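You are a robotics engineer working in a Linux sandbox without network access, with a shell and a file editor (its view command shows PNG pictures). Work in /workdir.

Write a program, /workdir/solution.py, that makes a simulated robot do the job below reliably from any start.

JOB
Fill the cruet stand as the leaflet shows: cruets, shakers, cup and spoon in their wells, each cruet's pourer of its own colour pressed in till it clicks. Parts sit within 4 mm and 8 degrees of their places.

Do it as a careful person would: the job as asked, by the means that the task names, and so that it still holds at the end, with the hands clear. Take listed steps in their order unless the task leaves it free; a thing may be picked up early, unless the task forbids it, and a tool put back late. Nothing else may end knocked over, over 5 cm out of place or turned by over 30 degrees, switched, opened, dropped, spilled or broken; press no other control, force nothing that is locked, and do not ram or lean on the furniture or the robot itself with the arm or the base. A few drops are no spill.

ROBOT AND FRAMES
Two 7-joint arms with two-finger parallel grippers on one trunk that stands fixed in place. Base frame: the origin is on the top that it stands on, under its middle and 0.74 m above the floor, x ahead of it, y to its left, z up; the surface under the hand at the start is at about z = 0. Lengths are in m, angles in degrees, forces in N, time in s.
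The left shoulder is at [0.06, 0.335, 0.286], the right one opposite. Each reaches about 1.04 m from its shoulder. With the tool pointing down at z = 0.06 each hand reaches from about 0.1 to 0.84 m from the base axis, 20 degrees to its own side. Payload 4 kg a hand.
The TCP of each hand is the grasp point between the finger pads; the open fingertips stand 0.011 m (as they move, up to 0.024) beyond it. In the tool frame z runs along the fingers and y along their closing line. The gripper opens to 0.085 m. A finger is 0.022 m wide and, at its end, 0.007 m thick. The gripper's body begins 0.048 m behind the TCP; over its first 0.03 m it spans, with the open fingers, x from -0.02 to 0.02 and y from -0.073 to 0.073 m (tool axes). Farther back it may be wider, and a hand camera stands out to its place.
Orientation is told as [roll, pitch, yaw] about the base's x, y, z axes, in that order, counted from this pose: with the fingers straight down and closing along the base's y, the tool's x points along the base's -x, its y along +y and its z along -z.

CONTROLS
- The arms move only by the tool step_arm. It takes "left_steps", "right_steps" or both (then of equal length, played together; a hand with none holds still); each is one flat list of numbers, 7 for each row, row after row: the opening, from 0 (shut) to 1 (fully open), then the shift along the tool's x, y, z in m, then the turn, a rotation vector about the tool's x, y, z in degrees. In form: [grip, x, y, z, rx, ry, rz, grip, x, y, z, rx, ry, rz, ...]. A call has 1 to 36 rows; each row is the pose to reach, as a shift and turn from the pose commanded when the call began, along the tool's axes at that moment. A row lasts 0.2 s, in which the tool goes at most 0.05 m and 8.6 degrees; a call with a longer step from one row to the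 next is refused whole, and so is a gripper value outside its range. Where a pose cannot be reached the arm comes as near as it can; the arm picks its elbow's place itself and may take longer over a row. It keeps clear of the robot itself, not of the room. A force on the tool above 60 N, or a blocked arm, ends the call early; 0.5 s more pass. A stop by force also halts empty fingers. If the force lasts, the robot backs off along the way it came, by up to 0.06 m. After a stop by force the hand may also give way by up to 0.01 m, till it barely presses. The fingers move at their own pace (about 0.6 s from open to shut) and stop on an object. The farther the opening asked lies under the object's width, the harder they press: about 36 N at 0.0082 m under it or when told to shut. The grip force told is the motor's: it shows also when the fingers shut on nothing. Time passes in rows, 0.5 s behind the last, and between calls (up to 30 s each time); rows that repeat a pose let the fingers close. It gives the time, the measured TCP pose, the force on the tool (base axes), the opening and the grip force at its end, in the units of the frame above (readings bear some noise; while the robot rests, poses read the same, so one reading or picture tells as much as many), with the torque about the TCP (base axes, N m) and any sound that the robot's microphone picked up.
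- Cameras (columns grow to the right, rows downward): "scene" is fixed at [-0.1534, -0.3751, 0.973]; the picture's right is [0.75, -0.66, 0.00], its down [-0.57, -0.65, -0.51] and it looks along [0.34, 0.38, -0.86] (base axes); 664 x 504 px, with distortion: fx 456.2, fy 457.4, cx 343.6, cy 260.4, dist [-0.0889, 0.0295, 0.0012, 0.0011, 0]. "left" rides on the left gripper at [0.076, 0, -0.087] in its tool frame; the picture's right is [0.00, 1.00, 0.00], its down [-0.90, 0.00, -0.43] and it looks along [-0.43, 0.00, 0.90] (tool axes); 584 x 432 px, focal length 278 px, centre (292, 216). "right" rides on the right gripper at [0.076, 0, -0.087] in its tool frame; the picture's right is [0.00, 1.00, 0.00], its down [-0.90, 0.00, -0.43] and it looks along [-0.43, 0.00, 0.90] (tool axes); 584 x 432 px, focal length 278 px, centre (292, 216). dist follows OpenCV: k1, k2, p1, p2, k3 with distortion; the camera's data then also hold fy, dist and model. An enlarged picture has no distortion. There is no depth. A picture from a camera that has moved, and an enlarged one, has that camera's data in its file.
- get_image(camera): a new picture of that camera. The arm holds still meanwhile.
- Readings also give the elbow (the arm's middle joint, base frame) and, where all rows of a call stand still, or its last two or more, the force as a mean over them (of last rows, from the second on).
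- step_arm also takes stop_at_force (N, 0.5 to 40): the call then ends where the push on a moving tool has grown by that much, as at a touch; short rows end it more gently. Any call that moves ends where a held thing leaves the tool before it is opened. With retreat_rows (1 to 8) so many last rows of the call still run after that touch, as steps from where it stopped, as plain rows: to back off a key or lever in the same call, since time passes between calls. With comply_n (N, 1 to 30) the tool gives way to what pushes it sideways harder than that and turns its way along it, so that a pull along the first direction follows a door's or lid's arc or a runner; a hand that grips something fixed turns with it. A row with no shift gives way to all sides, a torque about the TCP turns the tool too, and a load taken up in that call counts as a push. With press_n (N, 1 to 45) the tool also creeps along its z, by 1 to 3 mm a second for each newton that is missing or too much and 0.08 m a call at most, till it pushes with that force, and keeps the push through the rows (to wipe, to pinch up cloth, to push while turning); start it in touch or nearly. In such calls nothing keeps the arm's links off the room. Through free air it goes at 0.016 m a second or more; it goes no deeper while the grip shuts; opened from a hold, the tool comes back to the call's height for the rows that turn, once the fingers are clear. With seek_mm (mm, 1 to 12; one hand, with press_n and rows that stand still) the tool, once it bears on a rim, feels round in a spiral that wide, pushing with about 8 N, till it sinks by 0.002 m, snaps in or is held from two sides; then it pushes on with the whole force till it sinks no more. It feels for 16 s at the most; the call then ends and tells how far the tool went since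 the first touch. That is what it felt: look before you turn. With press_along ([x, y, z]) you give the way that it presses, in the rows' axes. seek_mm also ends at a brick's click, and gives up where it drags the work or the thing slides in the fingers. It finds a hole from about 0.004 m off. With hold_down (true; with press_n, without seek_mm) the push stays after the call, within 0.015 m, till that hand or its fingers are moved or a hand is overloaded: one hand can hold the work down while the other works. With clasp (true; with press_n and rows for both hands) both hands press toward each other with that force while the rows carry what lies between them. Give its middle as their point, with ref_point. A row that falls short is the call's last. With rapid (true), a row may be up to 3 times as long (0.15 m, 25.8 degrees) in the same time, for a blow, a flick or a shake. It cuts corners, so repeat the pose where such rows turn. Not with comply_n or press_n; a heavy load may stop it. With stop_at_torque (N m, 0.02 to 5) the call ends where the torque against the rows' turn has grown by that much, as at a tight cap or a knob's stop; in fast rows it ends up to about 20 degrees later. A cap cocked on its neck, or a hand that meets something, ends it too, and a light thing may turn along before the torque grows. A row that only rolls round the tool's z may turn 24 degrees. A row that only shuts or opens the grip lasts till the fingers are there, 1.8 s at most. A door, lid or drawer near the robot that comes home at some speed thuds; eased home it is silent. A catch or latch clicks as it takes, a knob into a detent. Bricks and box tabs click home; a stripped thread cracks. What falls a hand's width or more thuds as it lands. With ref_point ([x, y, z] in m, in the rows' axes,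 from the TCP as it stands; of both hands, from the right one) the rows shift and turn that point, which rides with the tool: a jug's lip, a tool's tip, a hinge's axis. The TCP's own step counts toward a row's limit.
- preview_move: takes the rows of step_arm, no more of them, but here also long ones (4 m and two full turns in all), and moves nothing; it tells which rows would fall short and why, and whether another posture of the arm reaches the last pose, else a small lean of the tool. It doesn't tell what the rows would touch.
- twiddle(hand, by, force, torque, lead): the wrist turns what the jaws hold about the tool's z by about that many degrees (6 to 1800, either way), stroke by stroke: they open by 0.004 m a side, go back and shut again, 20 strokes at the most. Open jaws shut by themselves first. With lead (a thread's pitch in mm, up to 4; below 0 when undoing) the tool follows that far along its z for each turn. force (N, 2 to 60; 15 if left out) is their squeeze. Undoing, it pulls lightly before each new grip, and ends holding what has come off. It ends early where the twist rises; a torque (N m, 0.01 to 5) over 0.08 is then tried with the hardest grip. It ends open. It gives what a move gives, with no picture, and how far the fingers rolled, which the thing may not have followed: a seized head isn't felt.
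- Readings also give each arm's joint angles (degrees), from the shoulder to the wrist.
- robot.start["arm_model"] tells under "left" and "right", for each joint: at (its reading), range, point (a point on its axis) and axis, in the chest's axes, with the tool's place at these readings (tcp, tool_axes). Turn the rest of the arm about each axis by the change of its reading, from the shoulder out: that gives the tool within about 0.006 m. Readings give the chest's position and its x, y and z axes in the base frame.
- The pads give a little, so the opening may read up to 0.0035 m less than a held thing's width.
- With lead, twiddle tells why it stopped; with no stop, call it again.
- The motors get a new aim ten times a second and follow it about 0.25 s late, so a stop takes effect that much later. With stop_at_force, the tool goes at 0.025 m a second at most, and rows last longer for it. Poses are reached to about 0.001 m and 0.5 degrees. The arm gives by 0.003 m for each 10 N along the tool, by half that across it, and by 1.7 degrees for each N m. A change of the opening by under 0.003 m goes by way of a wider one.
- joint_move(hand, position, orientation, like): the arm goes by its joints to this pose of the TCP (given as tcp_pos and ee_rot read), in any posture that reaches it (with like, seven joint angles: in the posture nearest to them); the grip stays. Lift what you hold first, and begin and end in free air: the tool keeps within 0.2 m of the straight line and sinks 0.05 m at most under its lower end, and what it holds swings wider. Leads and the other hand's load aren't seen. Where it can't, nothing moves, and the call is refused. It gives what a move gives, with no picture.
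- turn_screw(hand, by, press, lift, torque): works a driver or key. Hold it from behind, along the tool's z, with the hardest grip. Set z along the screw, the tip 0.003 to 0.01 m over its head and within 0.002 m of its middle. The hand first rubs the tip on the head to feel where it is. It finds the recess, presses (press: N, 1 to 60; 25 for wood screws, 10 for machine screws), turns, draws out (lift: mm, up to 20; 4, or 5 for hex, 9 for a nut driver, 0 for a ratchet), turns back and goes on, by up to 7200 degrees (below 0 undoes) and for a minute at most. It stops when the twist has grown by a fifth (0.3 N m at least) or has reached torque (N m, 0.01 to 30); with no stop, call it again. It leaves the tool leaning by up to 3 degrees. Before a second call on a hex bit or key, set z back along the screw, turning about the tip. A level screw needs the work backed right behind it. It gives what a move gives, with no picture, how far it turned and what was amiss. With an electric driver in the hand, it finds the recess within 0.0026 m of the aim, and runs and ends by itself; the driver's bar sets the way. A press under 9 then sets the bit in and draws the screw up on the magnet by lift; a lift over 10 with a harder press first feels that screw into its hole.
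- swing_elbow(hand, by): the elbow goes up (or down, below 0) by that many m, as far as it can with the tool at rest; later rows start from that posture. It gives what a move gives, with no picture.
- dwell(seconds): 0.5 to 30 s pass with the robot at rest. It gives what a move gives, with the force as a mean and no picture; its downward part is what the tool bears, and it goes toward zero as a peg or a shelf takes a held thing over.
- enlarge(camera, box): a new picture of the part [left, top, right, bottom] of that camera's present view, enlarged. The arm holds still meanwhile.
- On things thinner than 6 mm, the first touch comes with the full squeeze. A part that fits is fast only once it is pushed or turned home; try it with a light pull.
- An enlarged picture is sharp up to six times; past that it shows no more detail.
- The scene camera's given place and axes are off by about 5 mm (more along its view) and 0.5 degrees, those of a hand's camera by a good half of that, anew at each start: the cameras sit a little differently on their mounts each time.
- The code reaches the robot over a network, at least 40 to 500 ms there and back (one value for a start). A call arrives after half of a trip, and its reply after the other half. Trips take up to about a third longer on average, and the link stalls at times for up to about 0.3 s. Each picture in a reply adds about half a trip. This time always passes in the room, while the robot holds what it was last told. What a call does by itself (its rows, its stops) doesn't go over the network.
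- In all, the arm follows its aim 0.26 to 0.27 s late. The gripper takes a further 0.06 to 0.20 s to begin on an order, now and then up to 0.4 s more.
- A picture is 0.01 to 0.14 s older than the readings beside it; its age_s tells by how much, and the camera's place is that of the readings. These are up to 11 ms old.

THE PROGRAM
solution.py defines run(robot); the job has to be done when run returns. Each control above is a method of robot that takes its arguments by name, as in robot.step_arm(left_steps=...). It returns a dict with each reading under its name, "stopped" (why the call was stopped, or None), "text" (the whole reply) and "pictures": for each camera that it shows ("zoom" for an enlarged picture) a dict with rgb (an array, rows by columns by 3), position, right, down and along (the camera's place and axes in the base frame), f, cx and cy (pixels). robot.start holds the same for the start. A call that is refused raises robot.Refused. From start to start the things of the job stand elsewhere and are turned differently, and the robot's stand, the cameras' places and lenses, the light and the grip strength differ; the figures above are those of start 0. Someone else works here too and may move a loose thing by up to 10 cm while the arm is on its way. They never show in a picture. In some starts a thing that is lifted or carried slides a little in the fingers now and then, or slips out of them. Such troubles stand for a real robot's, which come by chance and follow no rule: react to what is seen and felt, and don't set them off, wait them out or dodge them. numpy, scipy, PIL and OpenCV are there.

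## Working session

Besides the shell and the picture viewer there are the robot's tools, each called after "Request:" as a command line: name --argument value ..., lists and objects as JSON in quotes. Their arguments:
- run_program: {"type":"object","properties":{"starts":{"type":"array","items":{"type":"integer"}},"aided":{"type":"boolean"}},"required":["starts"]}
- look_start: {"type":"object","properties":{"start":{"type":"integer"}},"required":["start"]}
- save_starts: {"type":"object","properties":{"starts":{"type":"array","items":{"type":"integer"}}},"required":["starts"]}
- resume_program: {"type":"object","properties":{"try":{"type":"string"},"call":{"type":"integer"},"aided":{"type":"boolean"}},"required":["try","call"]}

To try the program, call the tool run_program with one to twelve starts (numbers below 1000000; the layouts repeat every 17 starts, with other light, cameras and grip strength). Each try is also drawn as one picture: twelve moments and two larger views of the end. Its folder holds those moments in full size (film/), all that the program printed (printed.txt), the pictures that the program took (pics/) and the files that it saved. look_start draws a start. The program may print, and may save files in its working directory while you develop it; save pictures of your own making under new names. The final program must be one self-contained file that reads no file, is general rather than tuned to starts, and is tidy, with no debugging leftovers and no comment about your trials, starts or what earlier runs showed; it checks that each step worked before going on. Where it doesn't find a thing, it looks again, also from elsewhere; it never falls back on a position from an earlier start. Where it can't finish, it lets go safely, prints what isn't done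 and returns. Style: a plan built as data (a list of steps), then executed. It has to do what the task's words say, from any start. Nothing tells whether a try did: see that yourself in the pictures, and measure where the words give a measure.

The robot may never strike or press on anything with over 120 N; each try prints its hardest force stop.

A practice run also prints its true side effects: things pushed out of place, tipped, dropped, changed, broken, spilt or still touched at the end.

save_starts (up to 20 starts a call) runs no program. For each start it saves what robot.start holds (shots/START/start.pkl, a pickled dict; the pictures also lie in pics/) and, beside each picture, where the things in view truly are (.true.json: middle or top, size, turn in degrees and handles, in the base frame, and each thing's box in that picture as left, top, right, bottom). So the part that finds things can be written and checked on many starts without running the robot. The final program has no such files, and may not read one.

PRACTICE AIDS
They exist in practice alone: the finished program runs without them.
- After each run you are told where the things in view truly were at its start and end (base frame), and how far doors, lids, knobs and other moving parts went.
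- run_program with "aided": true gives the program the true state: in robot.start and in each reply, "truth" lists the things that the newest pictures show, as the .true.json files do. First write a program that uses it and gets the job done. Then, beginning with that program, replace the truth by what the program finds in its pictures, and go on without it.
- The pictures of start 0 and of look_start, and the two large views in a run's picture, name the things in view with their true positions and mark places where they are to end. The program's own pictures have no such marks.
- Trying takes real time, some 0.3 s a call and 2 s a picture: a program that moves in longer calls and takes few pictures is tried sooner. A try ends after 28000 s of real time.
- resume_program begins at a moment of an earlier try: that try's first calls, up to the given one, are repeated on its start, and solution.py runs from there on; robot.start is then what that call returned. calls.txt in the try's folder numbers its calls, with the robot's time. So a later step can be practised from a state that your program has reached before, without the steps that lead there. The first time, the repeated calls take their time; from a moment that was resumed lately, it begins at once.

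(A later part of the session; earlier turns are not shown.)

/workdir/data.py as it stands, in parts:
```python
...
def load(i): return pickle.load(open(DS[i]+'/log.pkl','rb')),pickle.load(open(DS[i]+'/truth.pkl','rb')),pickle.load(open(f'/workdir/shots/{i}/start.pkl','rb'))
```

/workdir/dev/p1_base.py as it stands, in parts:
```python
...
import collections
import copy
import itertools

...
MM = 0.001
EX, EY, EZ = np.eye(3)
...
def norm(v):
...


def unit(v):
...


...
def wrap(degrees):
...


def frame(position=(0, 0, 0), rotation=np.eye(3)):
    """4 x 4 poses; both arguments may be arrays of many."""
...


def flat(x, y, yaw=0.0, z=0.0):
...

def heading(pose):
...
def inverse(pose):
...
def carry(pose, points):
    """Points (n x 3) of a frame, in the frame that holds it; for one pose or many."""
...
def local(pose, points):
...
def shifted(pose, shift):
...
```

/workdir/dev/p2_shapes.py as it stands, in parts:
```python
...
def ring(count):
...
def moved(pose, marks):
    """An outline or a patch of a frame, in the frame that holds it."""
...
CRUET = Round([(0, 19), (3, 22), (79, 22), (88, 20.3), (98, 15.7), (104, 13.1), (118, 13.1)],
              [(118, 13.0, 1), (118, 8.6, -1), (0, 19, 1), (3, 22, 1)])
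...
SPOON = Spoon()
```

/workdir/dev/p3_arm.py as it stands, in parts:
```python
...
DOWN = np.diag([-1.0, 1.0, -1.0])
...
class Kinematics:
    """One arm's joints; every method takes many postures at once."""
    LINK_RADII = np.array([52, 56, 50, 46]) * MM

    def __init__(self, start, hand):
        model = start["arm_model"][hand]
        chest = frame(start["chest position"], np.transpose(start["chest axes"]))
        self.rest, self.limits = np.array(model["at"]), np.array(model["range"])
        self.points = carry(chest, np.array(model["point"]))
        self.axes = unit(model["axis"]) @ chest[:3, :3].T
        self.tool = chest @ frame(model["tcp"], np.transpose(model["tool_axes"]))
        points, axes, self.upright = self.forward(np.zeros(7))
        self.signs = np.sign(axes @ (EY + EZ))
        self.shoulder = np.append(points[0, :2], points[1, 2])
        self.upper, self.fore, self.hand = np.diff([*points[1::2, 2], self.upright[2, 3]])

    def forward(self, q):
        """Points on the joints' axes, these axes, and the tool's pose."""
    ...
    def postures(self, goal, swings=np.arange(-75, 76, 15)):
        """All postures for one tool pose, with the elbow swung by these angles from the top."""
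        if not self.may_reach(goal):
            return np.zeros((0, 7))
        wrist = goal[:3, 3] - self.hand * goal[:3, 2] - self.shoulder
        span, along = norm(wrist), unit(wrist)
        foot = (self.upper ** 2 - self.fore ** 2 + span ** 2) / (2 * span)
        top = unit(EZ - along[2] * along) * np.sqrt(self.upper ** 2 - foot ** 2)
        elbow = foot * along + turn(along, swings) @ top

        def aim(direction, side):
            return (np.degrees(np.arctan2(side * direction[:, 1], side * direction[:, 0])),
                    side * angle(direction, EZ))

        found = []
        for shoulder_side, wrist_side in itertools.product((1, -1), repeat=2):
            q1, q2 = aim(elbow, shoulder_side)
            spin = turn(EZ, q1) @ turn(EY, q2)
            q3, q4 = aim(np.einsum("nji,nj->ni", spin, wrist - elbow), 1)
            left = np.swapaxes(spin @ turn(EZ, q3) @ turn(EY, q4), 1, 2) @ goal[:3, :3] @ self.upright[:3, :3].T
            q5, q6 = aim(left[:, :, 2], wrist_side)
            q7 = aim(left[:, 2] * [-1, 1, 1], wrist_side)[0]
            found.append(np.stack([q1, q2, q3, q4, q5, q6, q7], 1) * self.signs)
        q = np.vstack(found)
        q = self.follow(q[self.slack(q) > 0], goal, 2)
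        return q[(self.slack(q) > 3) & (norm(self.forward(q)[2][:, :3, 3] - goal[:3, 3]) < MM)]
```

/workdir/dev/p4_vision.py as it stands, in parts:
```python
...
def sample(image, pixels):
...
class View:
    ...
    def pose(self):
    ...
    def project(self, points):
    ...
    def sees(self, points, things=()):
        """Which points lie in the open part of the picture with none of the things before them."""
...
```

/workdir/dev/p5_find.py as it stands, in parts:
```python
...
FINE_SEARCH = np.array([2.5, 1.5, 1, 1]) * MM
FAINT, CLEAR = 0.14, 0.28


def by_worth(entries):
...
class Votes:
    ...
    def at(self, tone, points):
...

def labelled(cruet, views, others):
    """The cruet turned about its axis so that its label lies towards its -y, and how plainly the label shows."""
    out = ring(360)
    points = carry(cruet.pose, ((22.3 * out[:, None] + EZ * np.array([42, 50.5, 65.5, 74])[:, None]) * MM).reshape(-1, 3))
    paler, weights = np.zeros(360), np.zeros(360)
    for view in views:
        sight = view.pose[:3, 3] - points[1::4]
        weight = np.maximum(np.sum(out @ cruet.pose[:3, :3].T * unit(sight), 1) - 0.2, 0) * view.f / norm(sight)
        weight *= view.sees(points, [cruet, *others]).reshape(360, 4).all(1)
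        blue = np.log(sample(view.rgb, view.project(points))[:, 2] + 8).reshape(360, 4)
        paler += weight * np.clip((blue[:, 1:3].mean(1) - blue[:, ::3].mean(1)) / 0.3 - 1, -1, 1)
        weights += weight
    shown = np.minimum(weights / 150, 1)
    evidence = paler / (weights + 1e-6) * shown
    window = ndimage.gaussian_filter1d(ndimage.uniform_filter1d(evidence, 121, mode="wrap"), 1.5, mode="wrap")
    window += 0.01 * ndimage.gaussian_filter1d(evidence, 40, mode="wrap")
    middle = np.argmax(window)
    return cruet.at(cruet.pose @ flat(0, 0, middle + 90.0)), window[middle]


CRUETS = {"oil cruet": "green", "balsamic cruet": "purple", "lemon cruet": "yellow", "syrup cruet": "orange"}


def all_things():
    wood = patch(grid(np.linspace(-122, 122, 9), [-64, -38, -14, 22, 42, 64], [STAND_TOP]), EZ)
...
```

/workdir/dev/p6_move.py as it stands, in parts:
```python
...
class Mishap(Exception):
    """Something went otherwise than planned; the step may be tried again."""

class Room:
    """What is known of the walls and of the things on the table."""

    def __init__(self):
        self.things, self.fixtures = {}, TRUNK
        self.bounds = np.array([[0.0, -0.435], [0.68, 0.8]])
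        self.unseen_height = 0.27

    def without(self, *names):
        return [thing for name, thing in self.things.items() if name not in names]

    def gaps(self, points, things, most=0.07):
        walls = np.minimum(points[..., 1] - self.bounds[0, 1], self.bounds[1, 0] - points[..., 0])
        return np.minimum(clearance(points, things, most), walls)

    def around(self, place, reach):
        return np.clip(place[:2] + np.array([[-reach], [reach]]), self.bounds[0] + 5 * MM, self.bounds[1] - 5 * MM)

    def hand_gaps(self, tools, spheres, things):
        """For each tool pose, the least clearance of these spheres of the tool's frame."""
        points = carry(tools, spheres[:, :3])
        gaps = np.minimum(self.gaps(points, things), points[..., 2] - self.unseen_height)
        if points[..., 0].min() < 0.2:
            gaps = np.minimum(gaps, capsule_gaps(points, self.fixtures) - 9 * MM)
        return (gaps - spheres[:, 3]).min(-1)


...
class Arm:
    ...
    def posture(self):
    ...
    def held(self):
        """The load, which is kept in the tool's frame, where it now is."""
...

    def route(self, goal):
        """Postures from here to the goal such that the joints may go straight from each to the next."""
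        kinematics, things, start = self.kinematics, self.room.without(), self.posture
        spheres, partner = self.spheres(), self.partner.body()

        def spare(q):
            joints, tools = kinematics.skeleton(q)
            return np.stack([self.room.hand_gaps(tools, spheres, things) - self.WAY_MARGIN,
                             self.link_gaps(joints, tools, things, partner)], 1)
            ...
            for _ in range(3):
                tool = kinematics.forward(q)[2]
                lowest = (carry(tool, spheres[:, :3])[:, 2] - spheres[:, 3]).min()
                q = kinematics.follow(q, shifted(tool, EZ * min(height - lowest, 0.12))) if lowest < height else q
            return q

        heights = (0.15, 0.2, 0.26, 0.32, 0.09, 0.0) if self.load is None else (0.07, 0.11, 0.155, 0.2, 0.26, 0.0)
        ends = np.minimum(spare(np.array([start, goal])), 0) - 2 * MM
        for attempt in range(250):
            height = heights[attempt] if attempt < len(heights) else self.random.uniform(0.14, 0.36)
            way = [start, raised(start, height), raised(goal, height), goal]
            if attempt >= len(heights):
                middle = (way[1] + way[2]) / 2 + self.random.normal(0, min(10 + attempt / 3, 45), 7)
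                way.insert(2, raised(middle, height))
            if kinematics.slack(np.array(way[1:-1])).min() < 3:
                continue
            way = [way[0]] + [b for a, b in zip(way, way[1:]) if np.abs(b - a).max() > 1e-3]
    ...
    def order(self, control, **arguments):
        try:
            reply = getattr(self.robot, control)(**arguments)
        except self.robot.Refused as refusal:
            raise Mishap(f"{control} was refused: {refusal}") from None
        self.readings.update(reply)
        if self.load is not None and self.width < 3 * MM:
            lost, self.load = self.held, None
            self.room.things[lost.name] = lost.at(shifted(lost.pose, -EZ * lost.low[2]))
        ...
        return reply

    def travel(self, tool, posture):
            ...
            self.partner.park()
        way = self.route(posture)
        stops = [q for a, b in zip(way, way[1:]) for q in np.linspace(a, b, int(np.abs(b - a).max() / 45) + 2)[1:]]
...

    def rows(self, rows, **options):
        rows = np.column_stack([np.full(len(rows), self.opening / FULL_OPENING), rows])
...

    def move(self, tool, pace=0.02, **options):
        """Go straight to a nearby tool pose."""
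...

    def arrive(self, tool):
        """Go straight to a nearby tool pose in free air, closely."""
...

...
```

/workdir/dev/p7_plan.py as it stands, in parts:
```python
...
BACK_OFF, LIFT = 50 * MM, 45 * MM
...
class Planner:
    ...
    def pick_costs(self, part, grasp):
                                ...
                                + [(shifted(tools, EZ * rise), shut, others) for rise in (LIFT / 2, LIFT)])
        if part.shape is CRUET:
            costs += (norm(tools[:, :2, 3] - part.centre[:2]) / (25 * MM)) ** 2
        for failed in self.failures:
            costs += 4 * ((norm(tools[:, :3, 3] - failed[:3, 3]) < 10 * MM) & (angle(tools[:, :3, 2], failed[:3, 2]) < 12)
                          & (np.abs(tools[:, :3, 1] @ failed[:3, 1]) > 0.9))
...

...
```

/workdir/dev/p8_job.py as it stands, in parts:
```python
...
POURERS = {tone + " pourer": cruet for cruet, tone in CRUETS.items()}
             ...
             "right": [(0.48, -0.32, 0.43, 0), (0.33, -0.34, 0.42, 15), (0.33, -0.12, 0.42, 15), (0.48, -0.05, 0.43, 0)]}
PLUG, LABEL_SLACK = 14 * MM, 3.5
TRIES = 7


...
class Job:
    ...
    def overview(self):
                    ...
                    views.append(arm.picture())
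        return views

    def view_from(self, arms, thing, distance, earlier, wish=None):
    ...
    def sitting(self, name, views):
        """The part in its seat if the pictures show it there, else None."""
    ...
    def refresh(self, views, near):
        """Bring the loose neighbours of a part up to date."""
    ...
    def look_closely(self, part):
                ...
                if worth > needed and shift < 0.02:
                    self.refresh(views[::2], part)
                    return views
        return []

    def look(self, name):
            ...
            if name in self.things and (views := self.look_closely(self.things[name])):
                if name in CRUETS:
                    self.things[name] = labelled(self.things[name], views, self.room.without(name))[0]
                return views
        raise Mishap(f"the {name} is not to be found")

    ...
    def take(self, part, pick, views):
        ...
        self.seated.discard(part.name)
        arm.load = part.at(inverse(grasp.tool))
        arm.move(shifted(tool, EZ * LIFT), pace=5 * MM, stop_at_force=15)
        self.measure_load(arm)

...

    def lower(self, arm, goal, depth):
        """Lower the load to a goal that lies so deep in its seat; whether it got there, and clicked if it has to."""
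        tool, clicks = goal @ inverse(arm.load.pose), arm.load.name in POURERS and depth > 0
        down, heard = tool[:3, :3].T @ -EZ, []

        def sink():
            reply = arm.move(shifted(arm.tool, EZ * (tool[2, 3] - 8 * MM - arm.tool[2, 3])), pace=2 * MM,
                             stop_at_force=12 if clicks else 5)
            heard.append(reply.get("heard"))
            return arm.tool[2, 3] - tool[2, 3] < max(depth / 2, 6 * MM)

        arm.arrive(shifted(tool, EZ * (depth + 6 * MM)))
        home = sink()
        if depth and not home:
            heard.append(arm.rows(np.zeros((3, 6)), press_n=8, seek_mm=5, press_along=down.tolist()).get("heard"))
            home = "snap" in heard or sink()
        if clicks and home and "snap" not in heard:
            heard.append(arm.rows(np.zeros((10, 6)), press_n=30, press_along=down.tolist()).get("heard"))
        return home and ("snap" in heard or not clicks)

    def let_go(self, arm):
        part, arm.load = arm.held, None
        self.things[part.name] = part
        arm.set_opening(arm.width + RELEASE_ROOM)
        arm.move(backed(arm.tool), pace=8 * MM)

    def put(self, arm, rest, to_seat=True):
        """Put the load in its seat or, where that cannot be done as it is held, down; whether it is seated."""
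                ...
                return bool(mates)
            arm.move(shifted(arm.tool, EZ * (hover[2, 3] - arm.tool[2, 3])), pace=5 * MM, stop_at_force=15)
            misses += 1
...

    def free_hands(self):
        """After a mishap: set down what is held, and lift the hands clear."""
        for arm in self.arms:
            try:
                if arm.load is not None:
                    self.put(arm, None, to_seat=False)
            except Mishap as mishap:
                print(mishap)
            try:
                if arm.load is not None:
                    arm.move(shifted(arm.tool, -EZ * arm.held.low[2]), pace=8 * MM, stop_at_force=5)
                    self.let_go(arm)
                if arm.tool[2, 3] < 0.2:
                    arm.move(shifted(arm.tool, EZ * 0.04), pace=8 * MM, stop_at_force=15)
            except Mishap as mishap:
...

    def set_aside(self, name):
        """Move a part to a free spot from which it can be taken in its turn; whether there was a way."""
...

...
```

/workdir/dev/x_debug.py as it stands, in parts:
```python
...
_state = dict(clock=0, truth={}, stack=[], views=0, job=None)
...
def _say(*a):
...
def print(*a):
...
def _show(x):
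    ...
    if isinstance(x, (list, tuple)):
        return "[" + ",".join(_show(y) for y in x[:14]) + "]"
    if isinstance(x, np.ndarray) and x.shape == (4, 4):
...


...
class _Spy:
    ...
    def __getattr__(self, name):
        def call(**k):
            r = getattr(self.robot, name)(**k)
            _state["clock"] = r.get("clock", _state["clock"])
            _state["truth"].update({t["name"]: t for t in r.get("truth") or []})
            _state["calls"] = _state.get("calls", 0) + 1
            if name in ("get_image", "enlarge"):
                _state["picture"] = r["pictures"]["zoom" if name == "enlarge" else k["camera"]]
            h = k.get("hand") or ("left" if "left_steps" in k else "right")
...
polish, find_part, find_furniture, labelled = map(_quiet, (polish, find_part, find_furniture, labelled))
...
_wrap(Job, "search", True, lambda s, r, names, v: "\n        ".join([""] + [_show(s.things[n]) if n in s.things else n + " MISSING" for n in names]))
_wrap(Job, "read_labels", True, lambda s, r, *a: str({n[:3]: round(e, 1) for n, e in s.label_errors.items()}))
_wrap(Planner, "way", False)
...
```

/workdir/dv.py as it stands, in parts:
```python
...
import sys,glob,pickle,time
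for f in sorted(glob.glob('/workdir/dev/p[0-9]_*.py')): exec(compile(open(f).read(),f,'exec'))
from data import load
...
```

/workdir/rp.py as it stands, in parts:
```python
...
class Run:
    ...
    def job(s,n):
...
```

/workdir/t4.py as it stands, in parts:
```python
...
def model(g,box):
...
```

View /workdir/tmp/m.png

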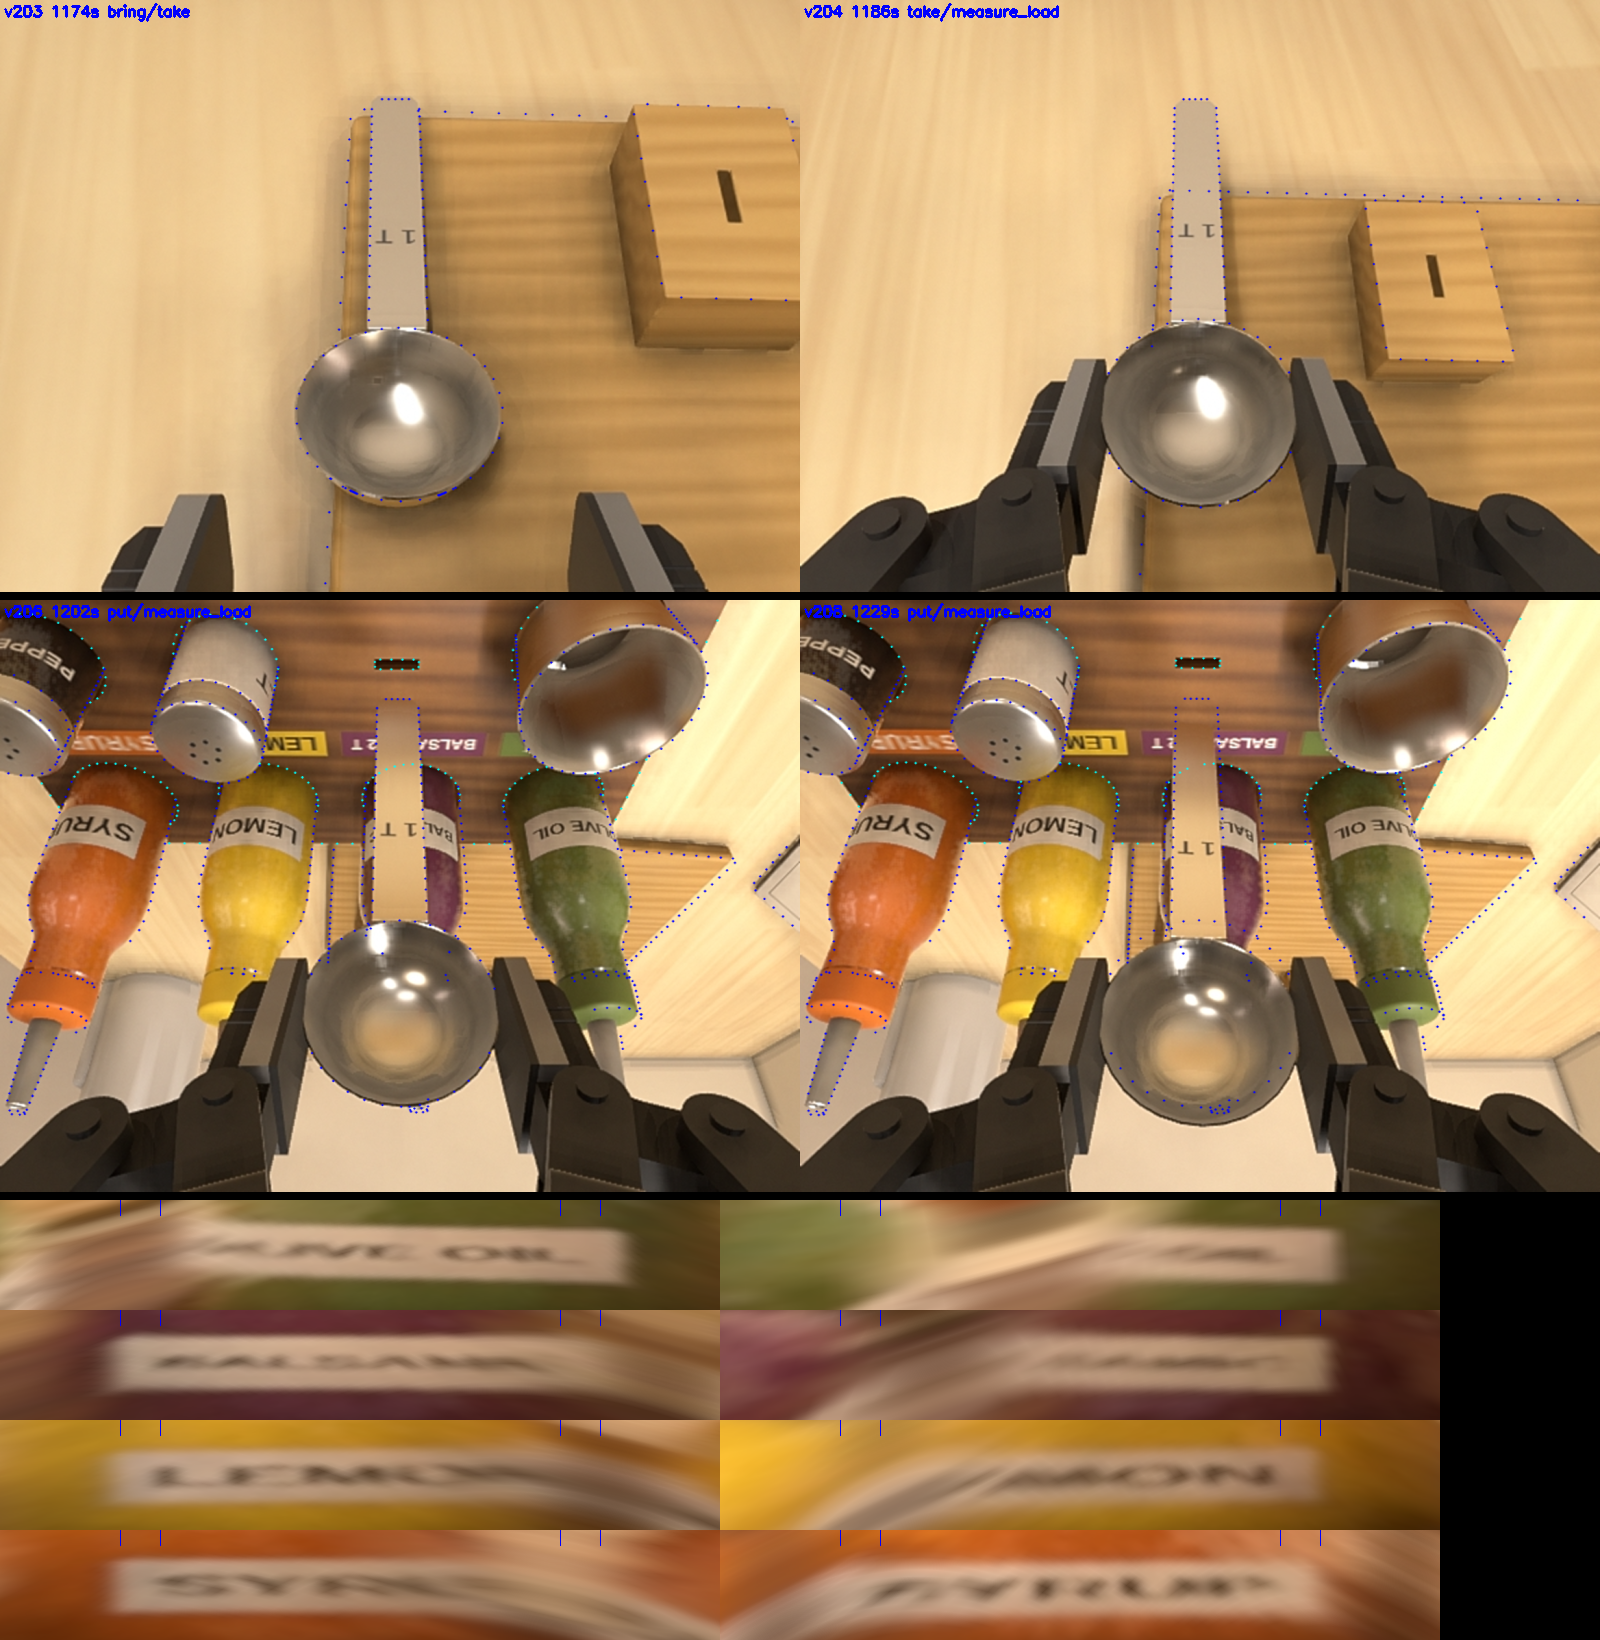

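```bash
cd /workdir && python - <<'EOF'
def sub(p,a,b,c=1):
    s=open(p).read(); assert a in s,(p,a); open(p,'w').write(s.replace(a,b))
P3,P5,P6,P7,P8=['/workdir/dev/'+n for n in ('p3_arm.py','p5_find.py','p6_move.py','p7_plan.py','p8_job.py')]
sub(P3,'''    """One arm's joints; every method takes many postures at once."""''','''    """One arm's joints, with the wrist always bent the same way; every method takes many postures at once."""''')
sub(P3,'''np.array(model["at"]), np.array(model["range"])
''','''np.array(model["at"]), np.array(model["range"])
        self.limits[5, 0] = 6
''')
sub(P3,"for shoulder_side, wrist_side in itertools.product((1, -1), repeat=2):","for shoulder_side in (1, -1):")
sub(P3,"aim(left[:, :, 2], wrist_side)","aim(left[:, :, 2], self.signs[5])")
sub(P3,"[-1, 1, 1], wrist_side)[0]","[-1, 1, 1], self.signs[5])[0]")

sub(P6,'''class Room:''','''class Refusal(Mishap):
    """The robot would not do what it was told, and has not moved."""


class Room:''')
sub(P6,'raise Mishap(f"{control} was refused','raise Refusal(f"{control} was refused')
sub(P6,'''    def route(self, goal):''','''    def route(self, goal, skipped):''')
sub(P6,"for attempt in range(250):","for attempt in range(skipped, 250):")
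s=open(P6).read(); a=s.index("        way = self.route(posture)"); b=s.index("    def rows(self")
s=s[:a]+'''        for skipped, stride in ((0, 45), (0, 20), (3, 30), (6, 20)):
            way = self.route(posture, skipped)
            stops = [q for a, b in zip(way, way[1:]) for q in np.linspace(a, b, int(np.abs(b - a).max() / stride) + 2)[1:]]
            with contextlib.suppress(Refusal):
                for q in stops[:-1]:
                    self.swing(self.kinematics.forward(q)[2], q)
                self.swing(tool, posture)
                self.order("dwell", seconds=0.5)
                return
        raise Mishap(f"the {self.hand} arm finds no way")

    def swing(self, tool, posture):
        angles = Rotation.from_matrix(tool[:3, :3] @ DOWN).as_euler("xyz", degrees=True)
        reply = self.order("joint_move", hand=self.hand, position=tool[:3, 3].tolist(),
                           orientation=angles.tolist(), like=posture.tolist())
        if reply["stopped"]:
            self.order("dwell", seconds=0.6)
            raise Mishap(f"the {self.hand} arm stopped on its way: {reply['stopped']}")

'''+s[b:]
s=s.replace('''    def arrive(self, tool):''','''    def rise(self, height, pace=5 * MM, force=15):
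        """Go straight up, or down if the height is below 0, till a touch of this force."""
        return self.move(shifted(self.tool, EZ * height), pace, stop_at_force=force)

    def arrive(self, tool):''')
open(P6,'w').write(s)
sub('/workdir/dev/p1_base.py',"import copy\n","import contextlib\nimport copy\n")

s=open(P5).read(); a=s.index("def labelled("); b=s.index("CRUETS = {")
s=s[:a]+'''def labelled(cruet, views, others):
    """The cruet turned about its axis so that its label lies towards its -y, and how plainly the label shows."""
    out, heights = ring(360), np.array([41, 51, 58, 65, 75])
    points = carry(cruet.pose, ((22.3 * out[:, None] + EZ * heights[:, None]) * MM).reshape(-1, 3))
    paler, steps, weights = np.zeros((3, 360))
    for view in views:
        sight = view.pose[:3, 3] - points[2::5]
        weight = np.maximum(np.sum(out @ cruet.pose[:3, :3].T * unit(sight), 1) - 0.2, 0) * view.f / norm(sight)
        weight *= view.sees(points, [cruet, *others]).reshape(360, 5).all(1)
        blue = sample(view.rgb, view.project(points))[:, 2].reshape(360, 5) + 8
        paper, glass = blue[:, 1:4].max(1), blue[:, ::4].mean(1)
        paler += weight * np.clip(np.log(paper / glass) / 0.3 - 1, -1, 1)
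        steps += weight * np.gradient(paper - glass)
        weights += weight
    evidence = paler / np.maximum(weights, 150)
    window = ndimage.gaussian_filter1d(ndimage.uniform_filter1d(evidence, 2 * LABEL_ARC + 1, mode="wrap"), 1.5, mode="wrap")
    window += 0.01 * ndimage.gaussian_filter1d(evidence, 40, mode="wrap")
    steps = ndimage.gaussian_filter1d(steps / np.maximum(weights, 400), 2.5, mode="wrap")
    ends = np.roll(steps, LABEL_ARC) - np.roll(steps, -LABEL_ARC)
    middle = np.argmax(ends + 20 * window * (np.abs(wrap(np.arange(360) - window.argmax())) < 14))
    return cruet.at(cruet.pose @ flat(0, 0, middle + 90.0)), window[middle]


'''+s[b:]
s=s.replace("FAINT, CLEAR = 0.14, 0.28\n","FAINT, CLEAR = 0.14, 0.28\nLABEL_ARC = 61\n")
open(P5,'w').write(s)

s=open(P8).read(); a=s.index("    def lower(self"); b=s.index("    def let_go")
s=s[:a]+'''    def lower(self, arm, goal, depth):
        """Lower the load to a goal that lies so deep in its seat; whether it got there, and clicked if it has to."""
        tool, clicks = goal @ inverse(arm.load.pose), arm.load.name in POURERS and depth > 0
        down, heard = (tool[:3, :3].T @ -EZ).tolist(), []

        def sinks(height, pace, force):
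            heard.append(arm.rise(tool[2, 3] + height - arm.tool[2, 3], pace, force).get("heard"))
            return arm.tool[2, 3] - tool[2, 3] < max(depth - 5 * MM, 8 * MM)

        arm.arrive(shifted(tool, EZ * (depth + 5 * MM)))
        if depth and arm.load.shape is SPOON:
            for aside in TAPS:
                arm.arrive(shifted(tool, EZ * (depth + 4 * MM) + goal[:3, 1] * aside))
                if sinks(depth - 7 * MM, 0.6 * MM, 2.5):
                    return sinks(-6 * MM, 1.2 * MM, 3)
                arm.rise(3 * MM)
            return False
        home = sinks(-8 * MM, 2 * MM, 12 if clicks else 5)
        if depth and not home:
            heard.append(arm.rows(np.zeros((3, 6)), press_n=8, seek_mm=5, press_along=down).get("heard"))
            home = "snap" in heard or sinks(-8 * MM, 2 * MM, 8)
        if clicks and home and "snap" not in heard:
            heard.append(arm.rows(np.zeros((10, 6)), press_n=30, press_along=down).get("heard"))
        return home and ("snap" in heard or not clicks)

'''+s[b:]
s=s.replace("TRIES = 7\n","TAPS = np.array([0, 1.4, -1.4, 2.8, -2.8, 4.2, -4.2]) * MM\nTRIES = 7\n")
s=s.replace("PLUG, LABEL_SLACK = 14 * MM, 3.5","PLUG, LABEL_SLACK = 14 * MM, 4")
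s=s.replace("""            arm.move(shifted(arm.tool, EZ * (hover[2, 3] - arm.tool[2, 3])), pace=5 * MM, stop_at_force=15)""","""            arm.rise(hover[2, 3] - arm.tool[2, 3])""")
s=s.replace("""        arm.load = part.at(inverse(grasp.tool))
        arm.move(shifted(tool, EZ * LIFT), pace=5 * MM, stop_at_force=15)
""","""        missed = local(tool, arm.tool[:3, 3]) * [1, 0, 1]
        arm.load = part.at(frame(-missed) @ inverse(grasp.tool))
        arm.rise(LIFT)
""")
a=s.index("    def free_hands(self"); b=s.index("    def set_aside")
s=s[:a]+'''    def free_hands(self):
        """After a mishap: set down what is held, and lift the hands clear. A hand opens only after a touch."""
        for arm in self.arms:
            for _ in range(3):
                with contextlib.suppress(Mishap):
                    if arm.load is not None:
                        self.put(arm, None, to_seat=False)
            with contextlib.suppress(Mishap):
                if arm.load is not None and arm.rise(-arm.held.low[2] - 10 * MM, 8 * MM, 4)["stopped"]:
                    self.let_go(arm)
                if arm.tool[2, 3] < 0.2:
                    arm.rise(40 * MM)

'''+s[b:]
s=s.replace("""                if name in CRUETS:
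                    self.things[name] = labelled(self.things[name], views, self.room.without(name))[0]
                return views
""","""                return views
""")
s=s.replace("""                    self.refresh(views[::2], part)
""","""                    if part.shape is CRUET:
                        self.things[part.name] = labelled(part, views, others)[0]
                    self.refresh(views[::2], part)
""")
open(P8,'w').write(s)
sub('/workdir/dev/x_debug.py','''            r = getattr(self.robot, name)(**k)
''','''            try:
                r = getattr(self.robot, name)(**k)
            except self.Refused as e:
                _say("REFUSED", name, str(e)[:100], np.round(k.get("like", [])), "from", [np.round(a.posture) for a in _state["job"].arms if a.hand == k.get("hand")])
                raise
''')
sub('/workdir/dev/x_debug.py','''str({n[:3]: round(e, 1) for n, e in s.label_errors.items()})''','''" ".join("%s %.1f/%.0f" % (n[:3], e, wrap(_state["truth"][n]["yaw"] - _state["truth"]["cruet stand"]["yaw"]) if _state["truth"] else 0) for n, e in s.label_errors.items())''')
sub('/workdir/dev/x_debug.py','''        return "[" + ",".join(_show(y) for y in x[:14]) + "]"''','''        if len(x) > 4 and isinstance(x[0], (str, View)):
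            return "[%s..%s]" % (_show(x[0]), _show(x[-1]))
        return "[" + ",".join(_show(y) for y in x) + "]"''')
EOF
cat > t26.py <<'EOF'
from rp import *
# label estimates against the truth, on the recorded views
import collections
for name in sys.argv[1:]:
    R=Run(name); groups=[]
    for r in R.recs[:-1]:
        if 'read_labels' in r['stack']:
            if groups and groups[-1][-1]==r['number']-1: groups[-1].append(r['number'])
            else: groups.append([r['number']])
    for g in groups:
        j=R.job(g[-1]); V=[R.view(n) for n in g]; T=R.recs[g[-1]]['truth']; out=[]
        for c in CRUETS:
            if c not in j.seated: continue
            s=j.sitting(c,V); k,p=labelled(s or j.things[c],V,j.room.without(c))
            out.append('%s%s %5.1f (%.2f)'%(c[:3],'' if s else '?',wrap(heading(k.pose)-T[c]['yaw']),p))
        print(name,g[0],' '.join(out))
EOF
python t26.py 016_start5; ./par.sh t23.py | grep -o "^[0-9]* [0-9]*s\|[a-z_]* \*\*[^|]*FAIL\|[a-z_]* [lr][0-9/]* c1[3-9][0-9.]*" | tr '\n' ';'
```

```text
016_start5 50 oil   3.2 (0.87) bal   1.1 (1.01) lem   0.4 (1.01) syr  -1.7 (0.91)
016_start5 72 oil   1.0 (0.91) bal   1.2 (1.00) lem   0.4 (1.01) syr  -0.2 (1.00)
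016_start5 85 oil   0.7 (0.93) bal   1.2 (1.00) lem   0.5 (1.01) syr  -0.1 (0.82)
016_start5 107 oil   0.7 (0.94) bal   1.2 (1.01) lem   0.4 (1.01) syr  -1.7 (0.90)
0 6s;8 6s;9 5s;
```

```bash
cd /workdir && ls && wc -l dev/*.py && cat tmp/o1.txt | tail -20 && cat t23.py && cat par.sh build.sh
```

```text
build.sh
data.py
dev
dv.py
mont.py
par.sh
pics
rp.py
runs
shots
solution.py
start0
survey.py
t1.py
t10.py
t11.py
t12.py
t13.py
t14.py
t15.py
t16.py
t17.py
t18.py
t19.py
t2.py
t20.py
t21.py
t22.py
t23.py
t24.py
t25.py
t26.py
t3.py
t4.py
t5.py
t6.py
t7.py
t8.py
t9.py
tmp
    52 dev/base0.py
   131 dev/collect1.py
    51 dev/kin0.py
   100 dev/p1_base.py
   189 dev/p2_shapes.py
   141 dev/p3_arm.py
   218 dev/p4_vision.py
   280 dev/p5_find.py
   248 dev/p6_move.py
   200 dev/p7_plan.py
   471 dev/p8_job.py
    62 dev/phys1_body.py
   106 dev/scratch_head.py
   203 dev/x_debug.py
    42 dev/x_margin.py
  2494 total
0 6s oil l0/26 c2.0 | bal l0/26 c2.7 | lem l15/26 c4.7 | syr r0/26 c3.0 | gre l15/27 c3.5 | pur r0/27 c2.2 | yel l15/27 c2.9 | ora r15/27 c2.2 | sal l30/35 c3.2 | pep r0/35 c3.2 | cup l0/58 c4.0 | spo_ r90/45 c10.0
Traceback (most recent call last):
  File "/workdir/t23.py", line 22, in <module>
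    room.things[p.name]=part.at(rest); b2=pl.transfer(part.at(rest),goal,mates); room.things[p.name]=part
                                          ~~~~~~~~~~~^^^^^^^^^^^^^^^^^^^^^^^^^^
TypeError: Planner.transfer() missing 1 required positional argument: 'picks'
from dv import *
lay=[int(a) for a in sys.argv[1:]] or range(17)
def seat(room,n):
    st=room.things['stand'].pose
    if n in WELLS: return st@flat(WELLS[n][0]*MM,WELLS[n][1]*MM,0,14*MM),['stand']
    if n=='spoon': return st@flat(SLOT[0]*MM,SLOT[1]*MM,0,14*MM),['stand']
    c=[k for k,v in CRUETS.items() if n.startswith(v)][0]
    return room.things[c].pose@frame(EZ*0.104),[c]
def desc(p): return '%s%.0f/%.0f c%.1f'%(p.arm.hand[0],angle(p.grasp.tool[:3,2],-EZ),p.grasp.width*1e3,p.cost)
for i in lay:
    room,arms,parts=world(i); pl=Planner(room,arms); out=[]; t0=time.time()
    for p in parts:
        part=room.things[p.name]; goal,mates=seat(room,p.name); picks={}; t1=time.time()
        b=pl.transfer(part,goal,mates,picks)
        s=p.name[:3]+('_' if part.pose[2,2]<0.9 else '')+' '
        if b: s+=desc(b)
        else:
            s+='**NO(%s)'%('pick ok' if any(v for k,v in picks.items() if isinstance(k,tuple)) else 'no pick tried')
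            for k,rest in enumerate(pl.rests(part)):
                b=pl.transfer(part,rest,[],picks)
                if b:
                    room.things[p.name]=part.at(rest); b2=pl.transfer(part.at(rest),goal,mates); room.things[p.name]=part
                    if b2: s+=' via#%d '%k+desc(b)+' > '+desc(b2); break
            else: s+=' **FAIL'
        if time.time()-t1>4: s+=' (%.0fs)'%(time.time()-t1)
        out.append(s); room.things[p.name]=part.at(goal)
    print(i,'%.0fs'%(time.time()-t0),' | '.join(out),flush=True)
#!/bin/bash
export OMP_NUM_THREADS=1 OPENBLAS_NUM_THREADS=1
python $1 0 1 2 3 4 5 6 7 > tmp/o1.txt 2>&1 &
python $1 8 9 10 11 12 13 14 15 16 > tmp/o2.txt 2>&1
wait; cat tmp/o1.txt tmp/o2.txt
#!/bin/bash
# build.sh [extra files]: concatenates the pieces into solution.py
cd /workdir; cat dev/p[0-9]_*.py "$@" > solution.py; python -c "import ast;ast.parse(open('solution.py').read())" && wc -l solution.py
```

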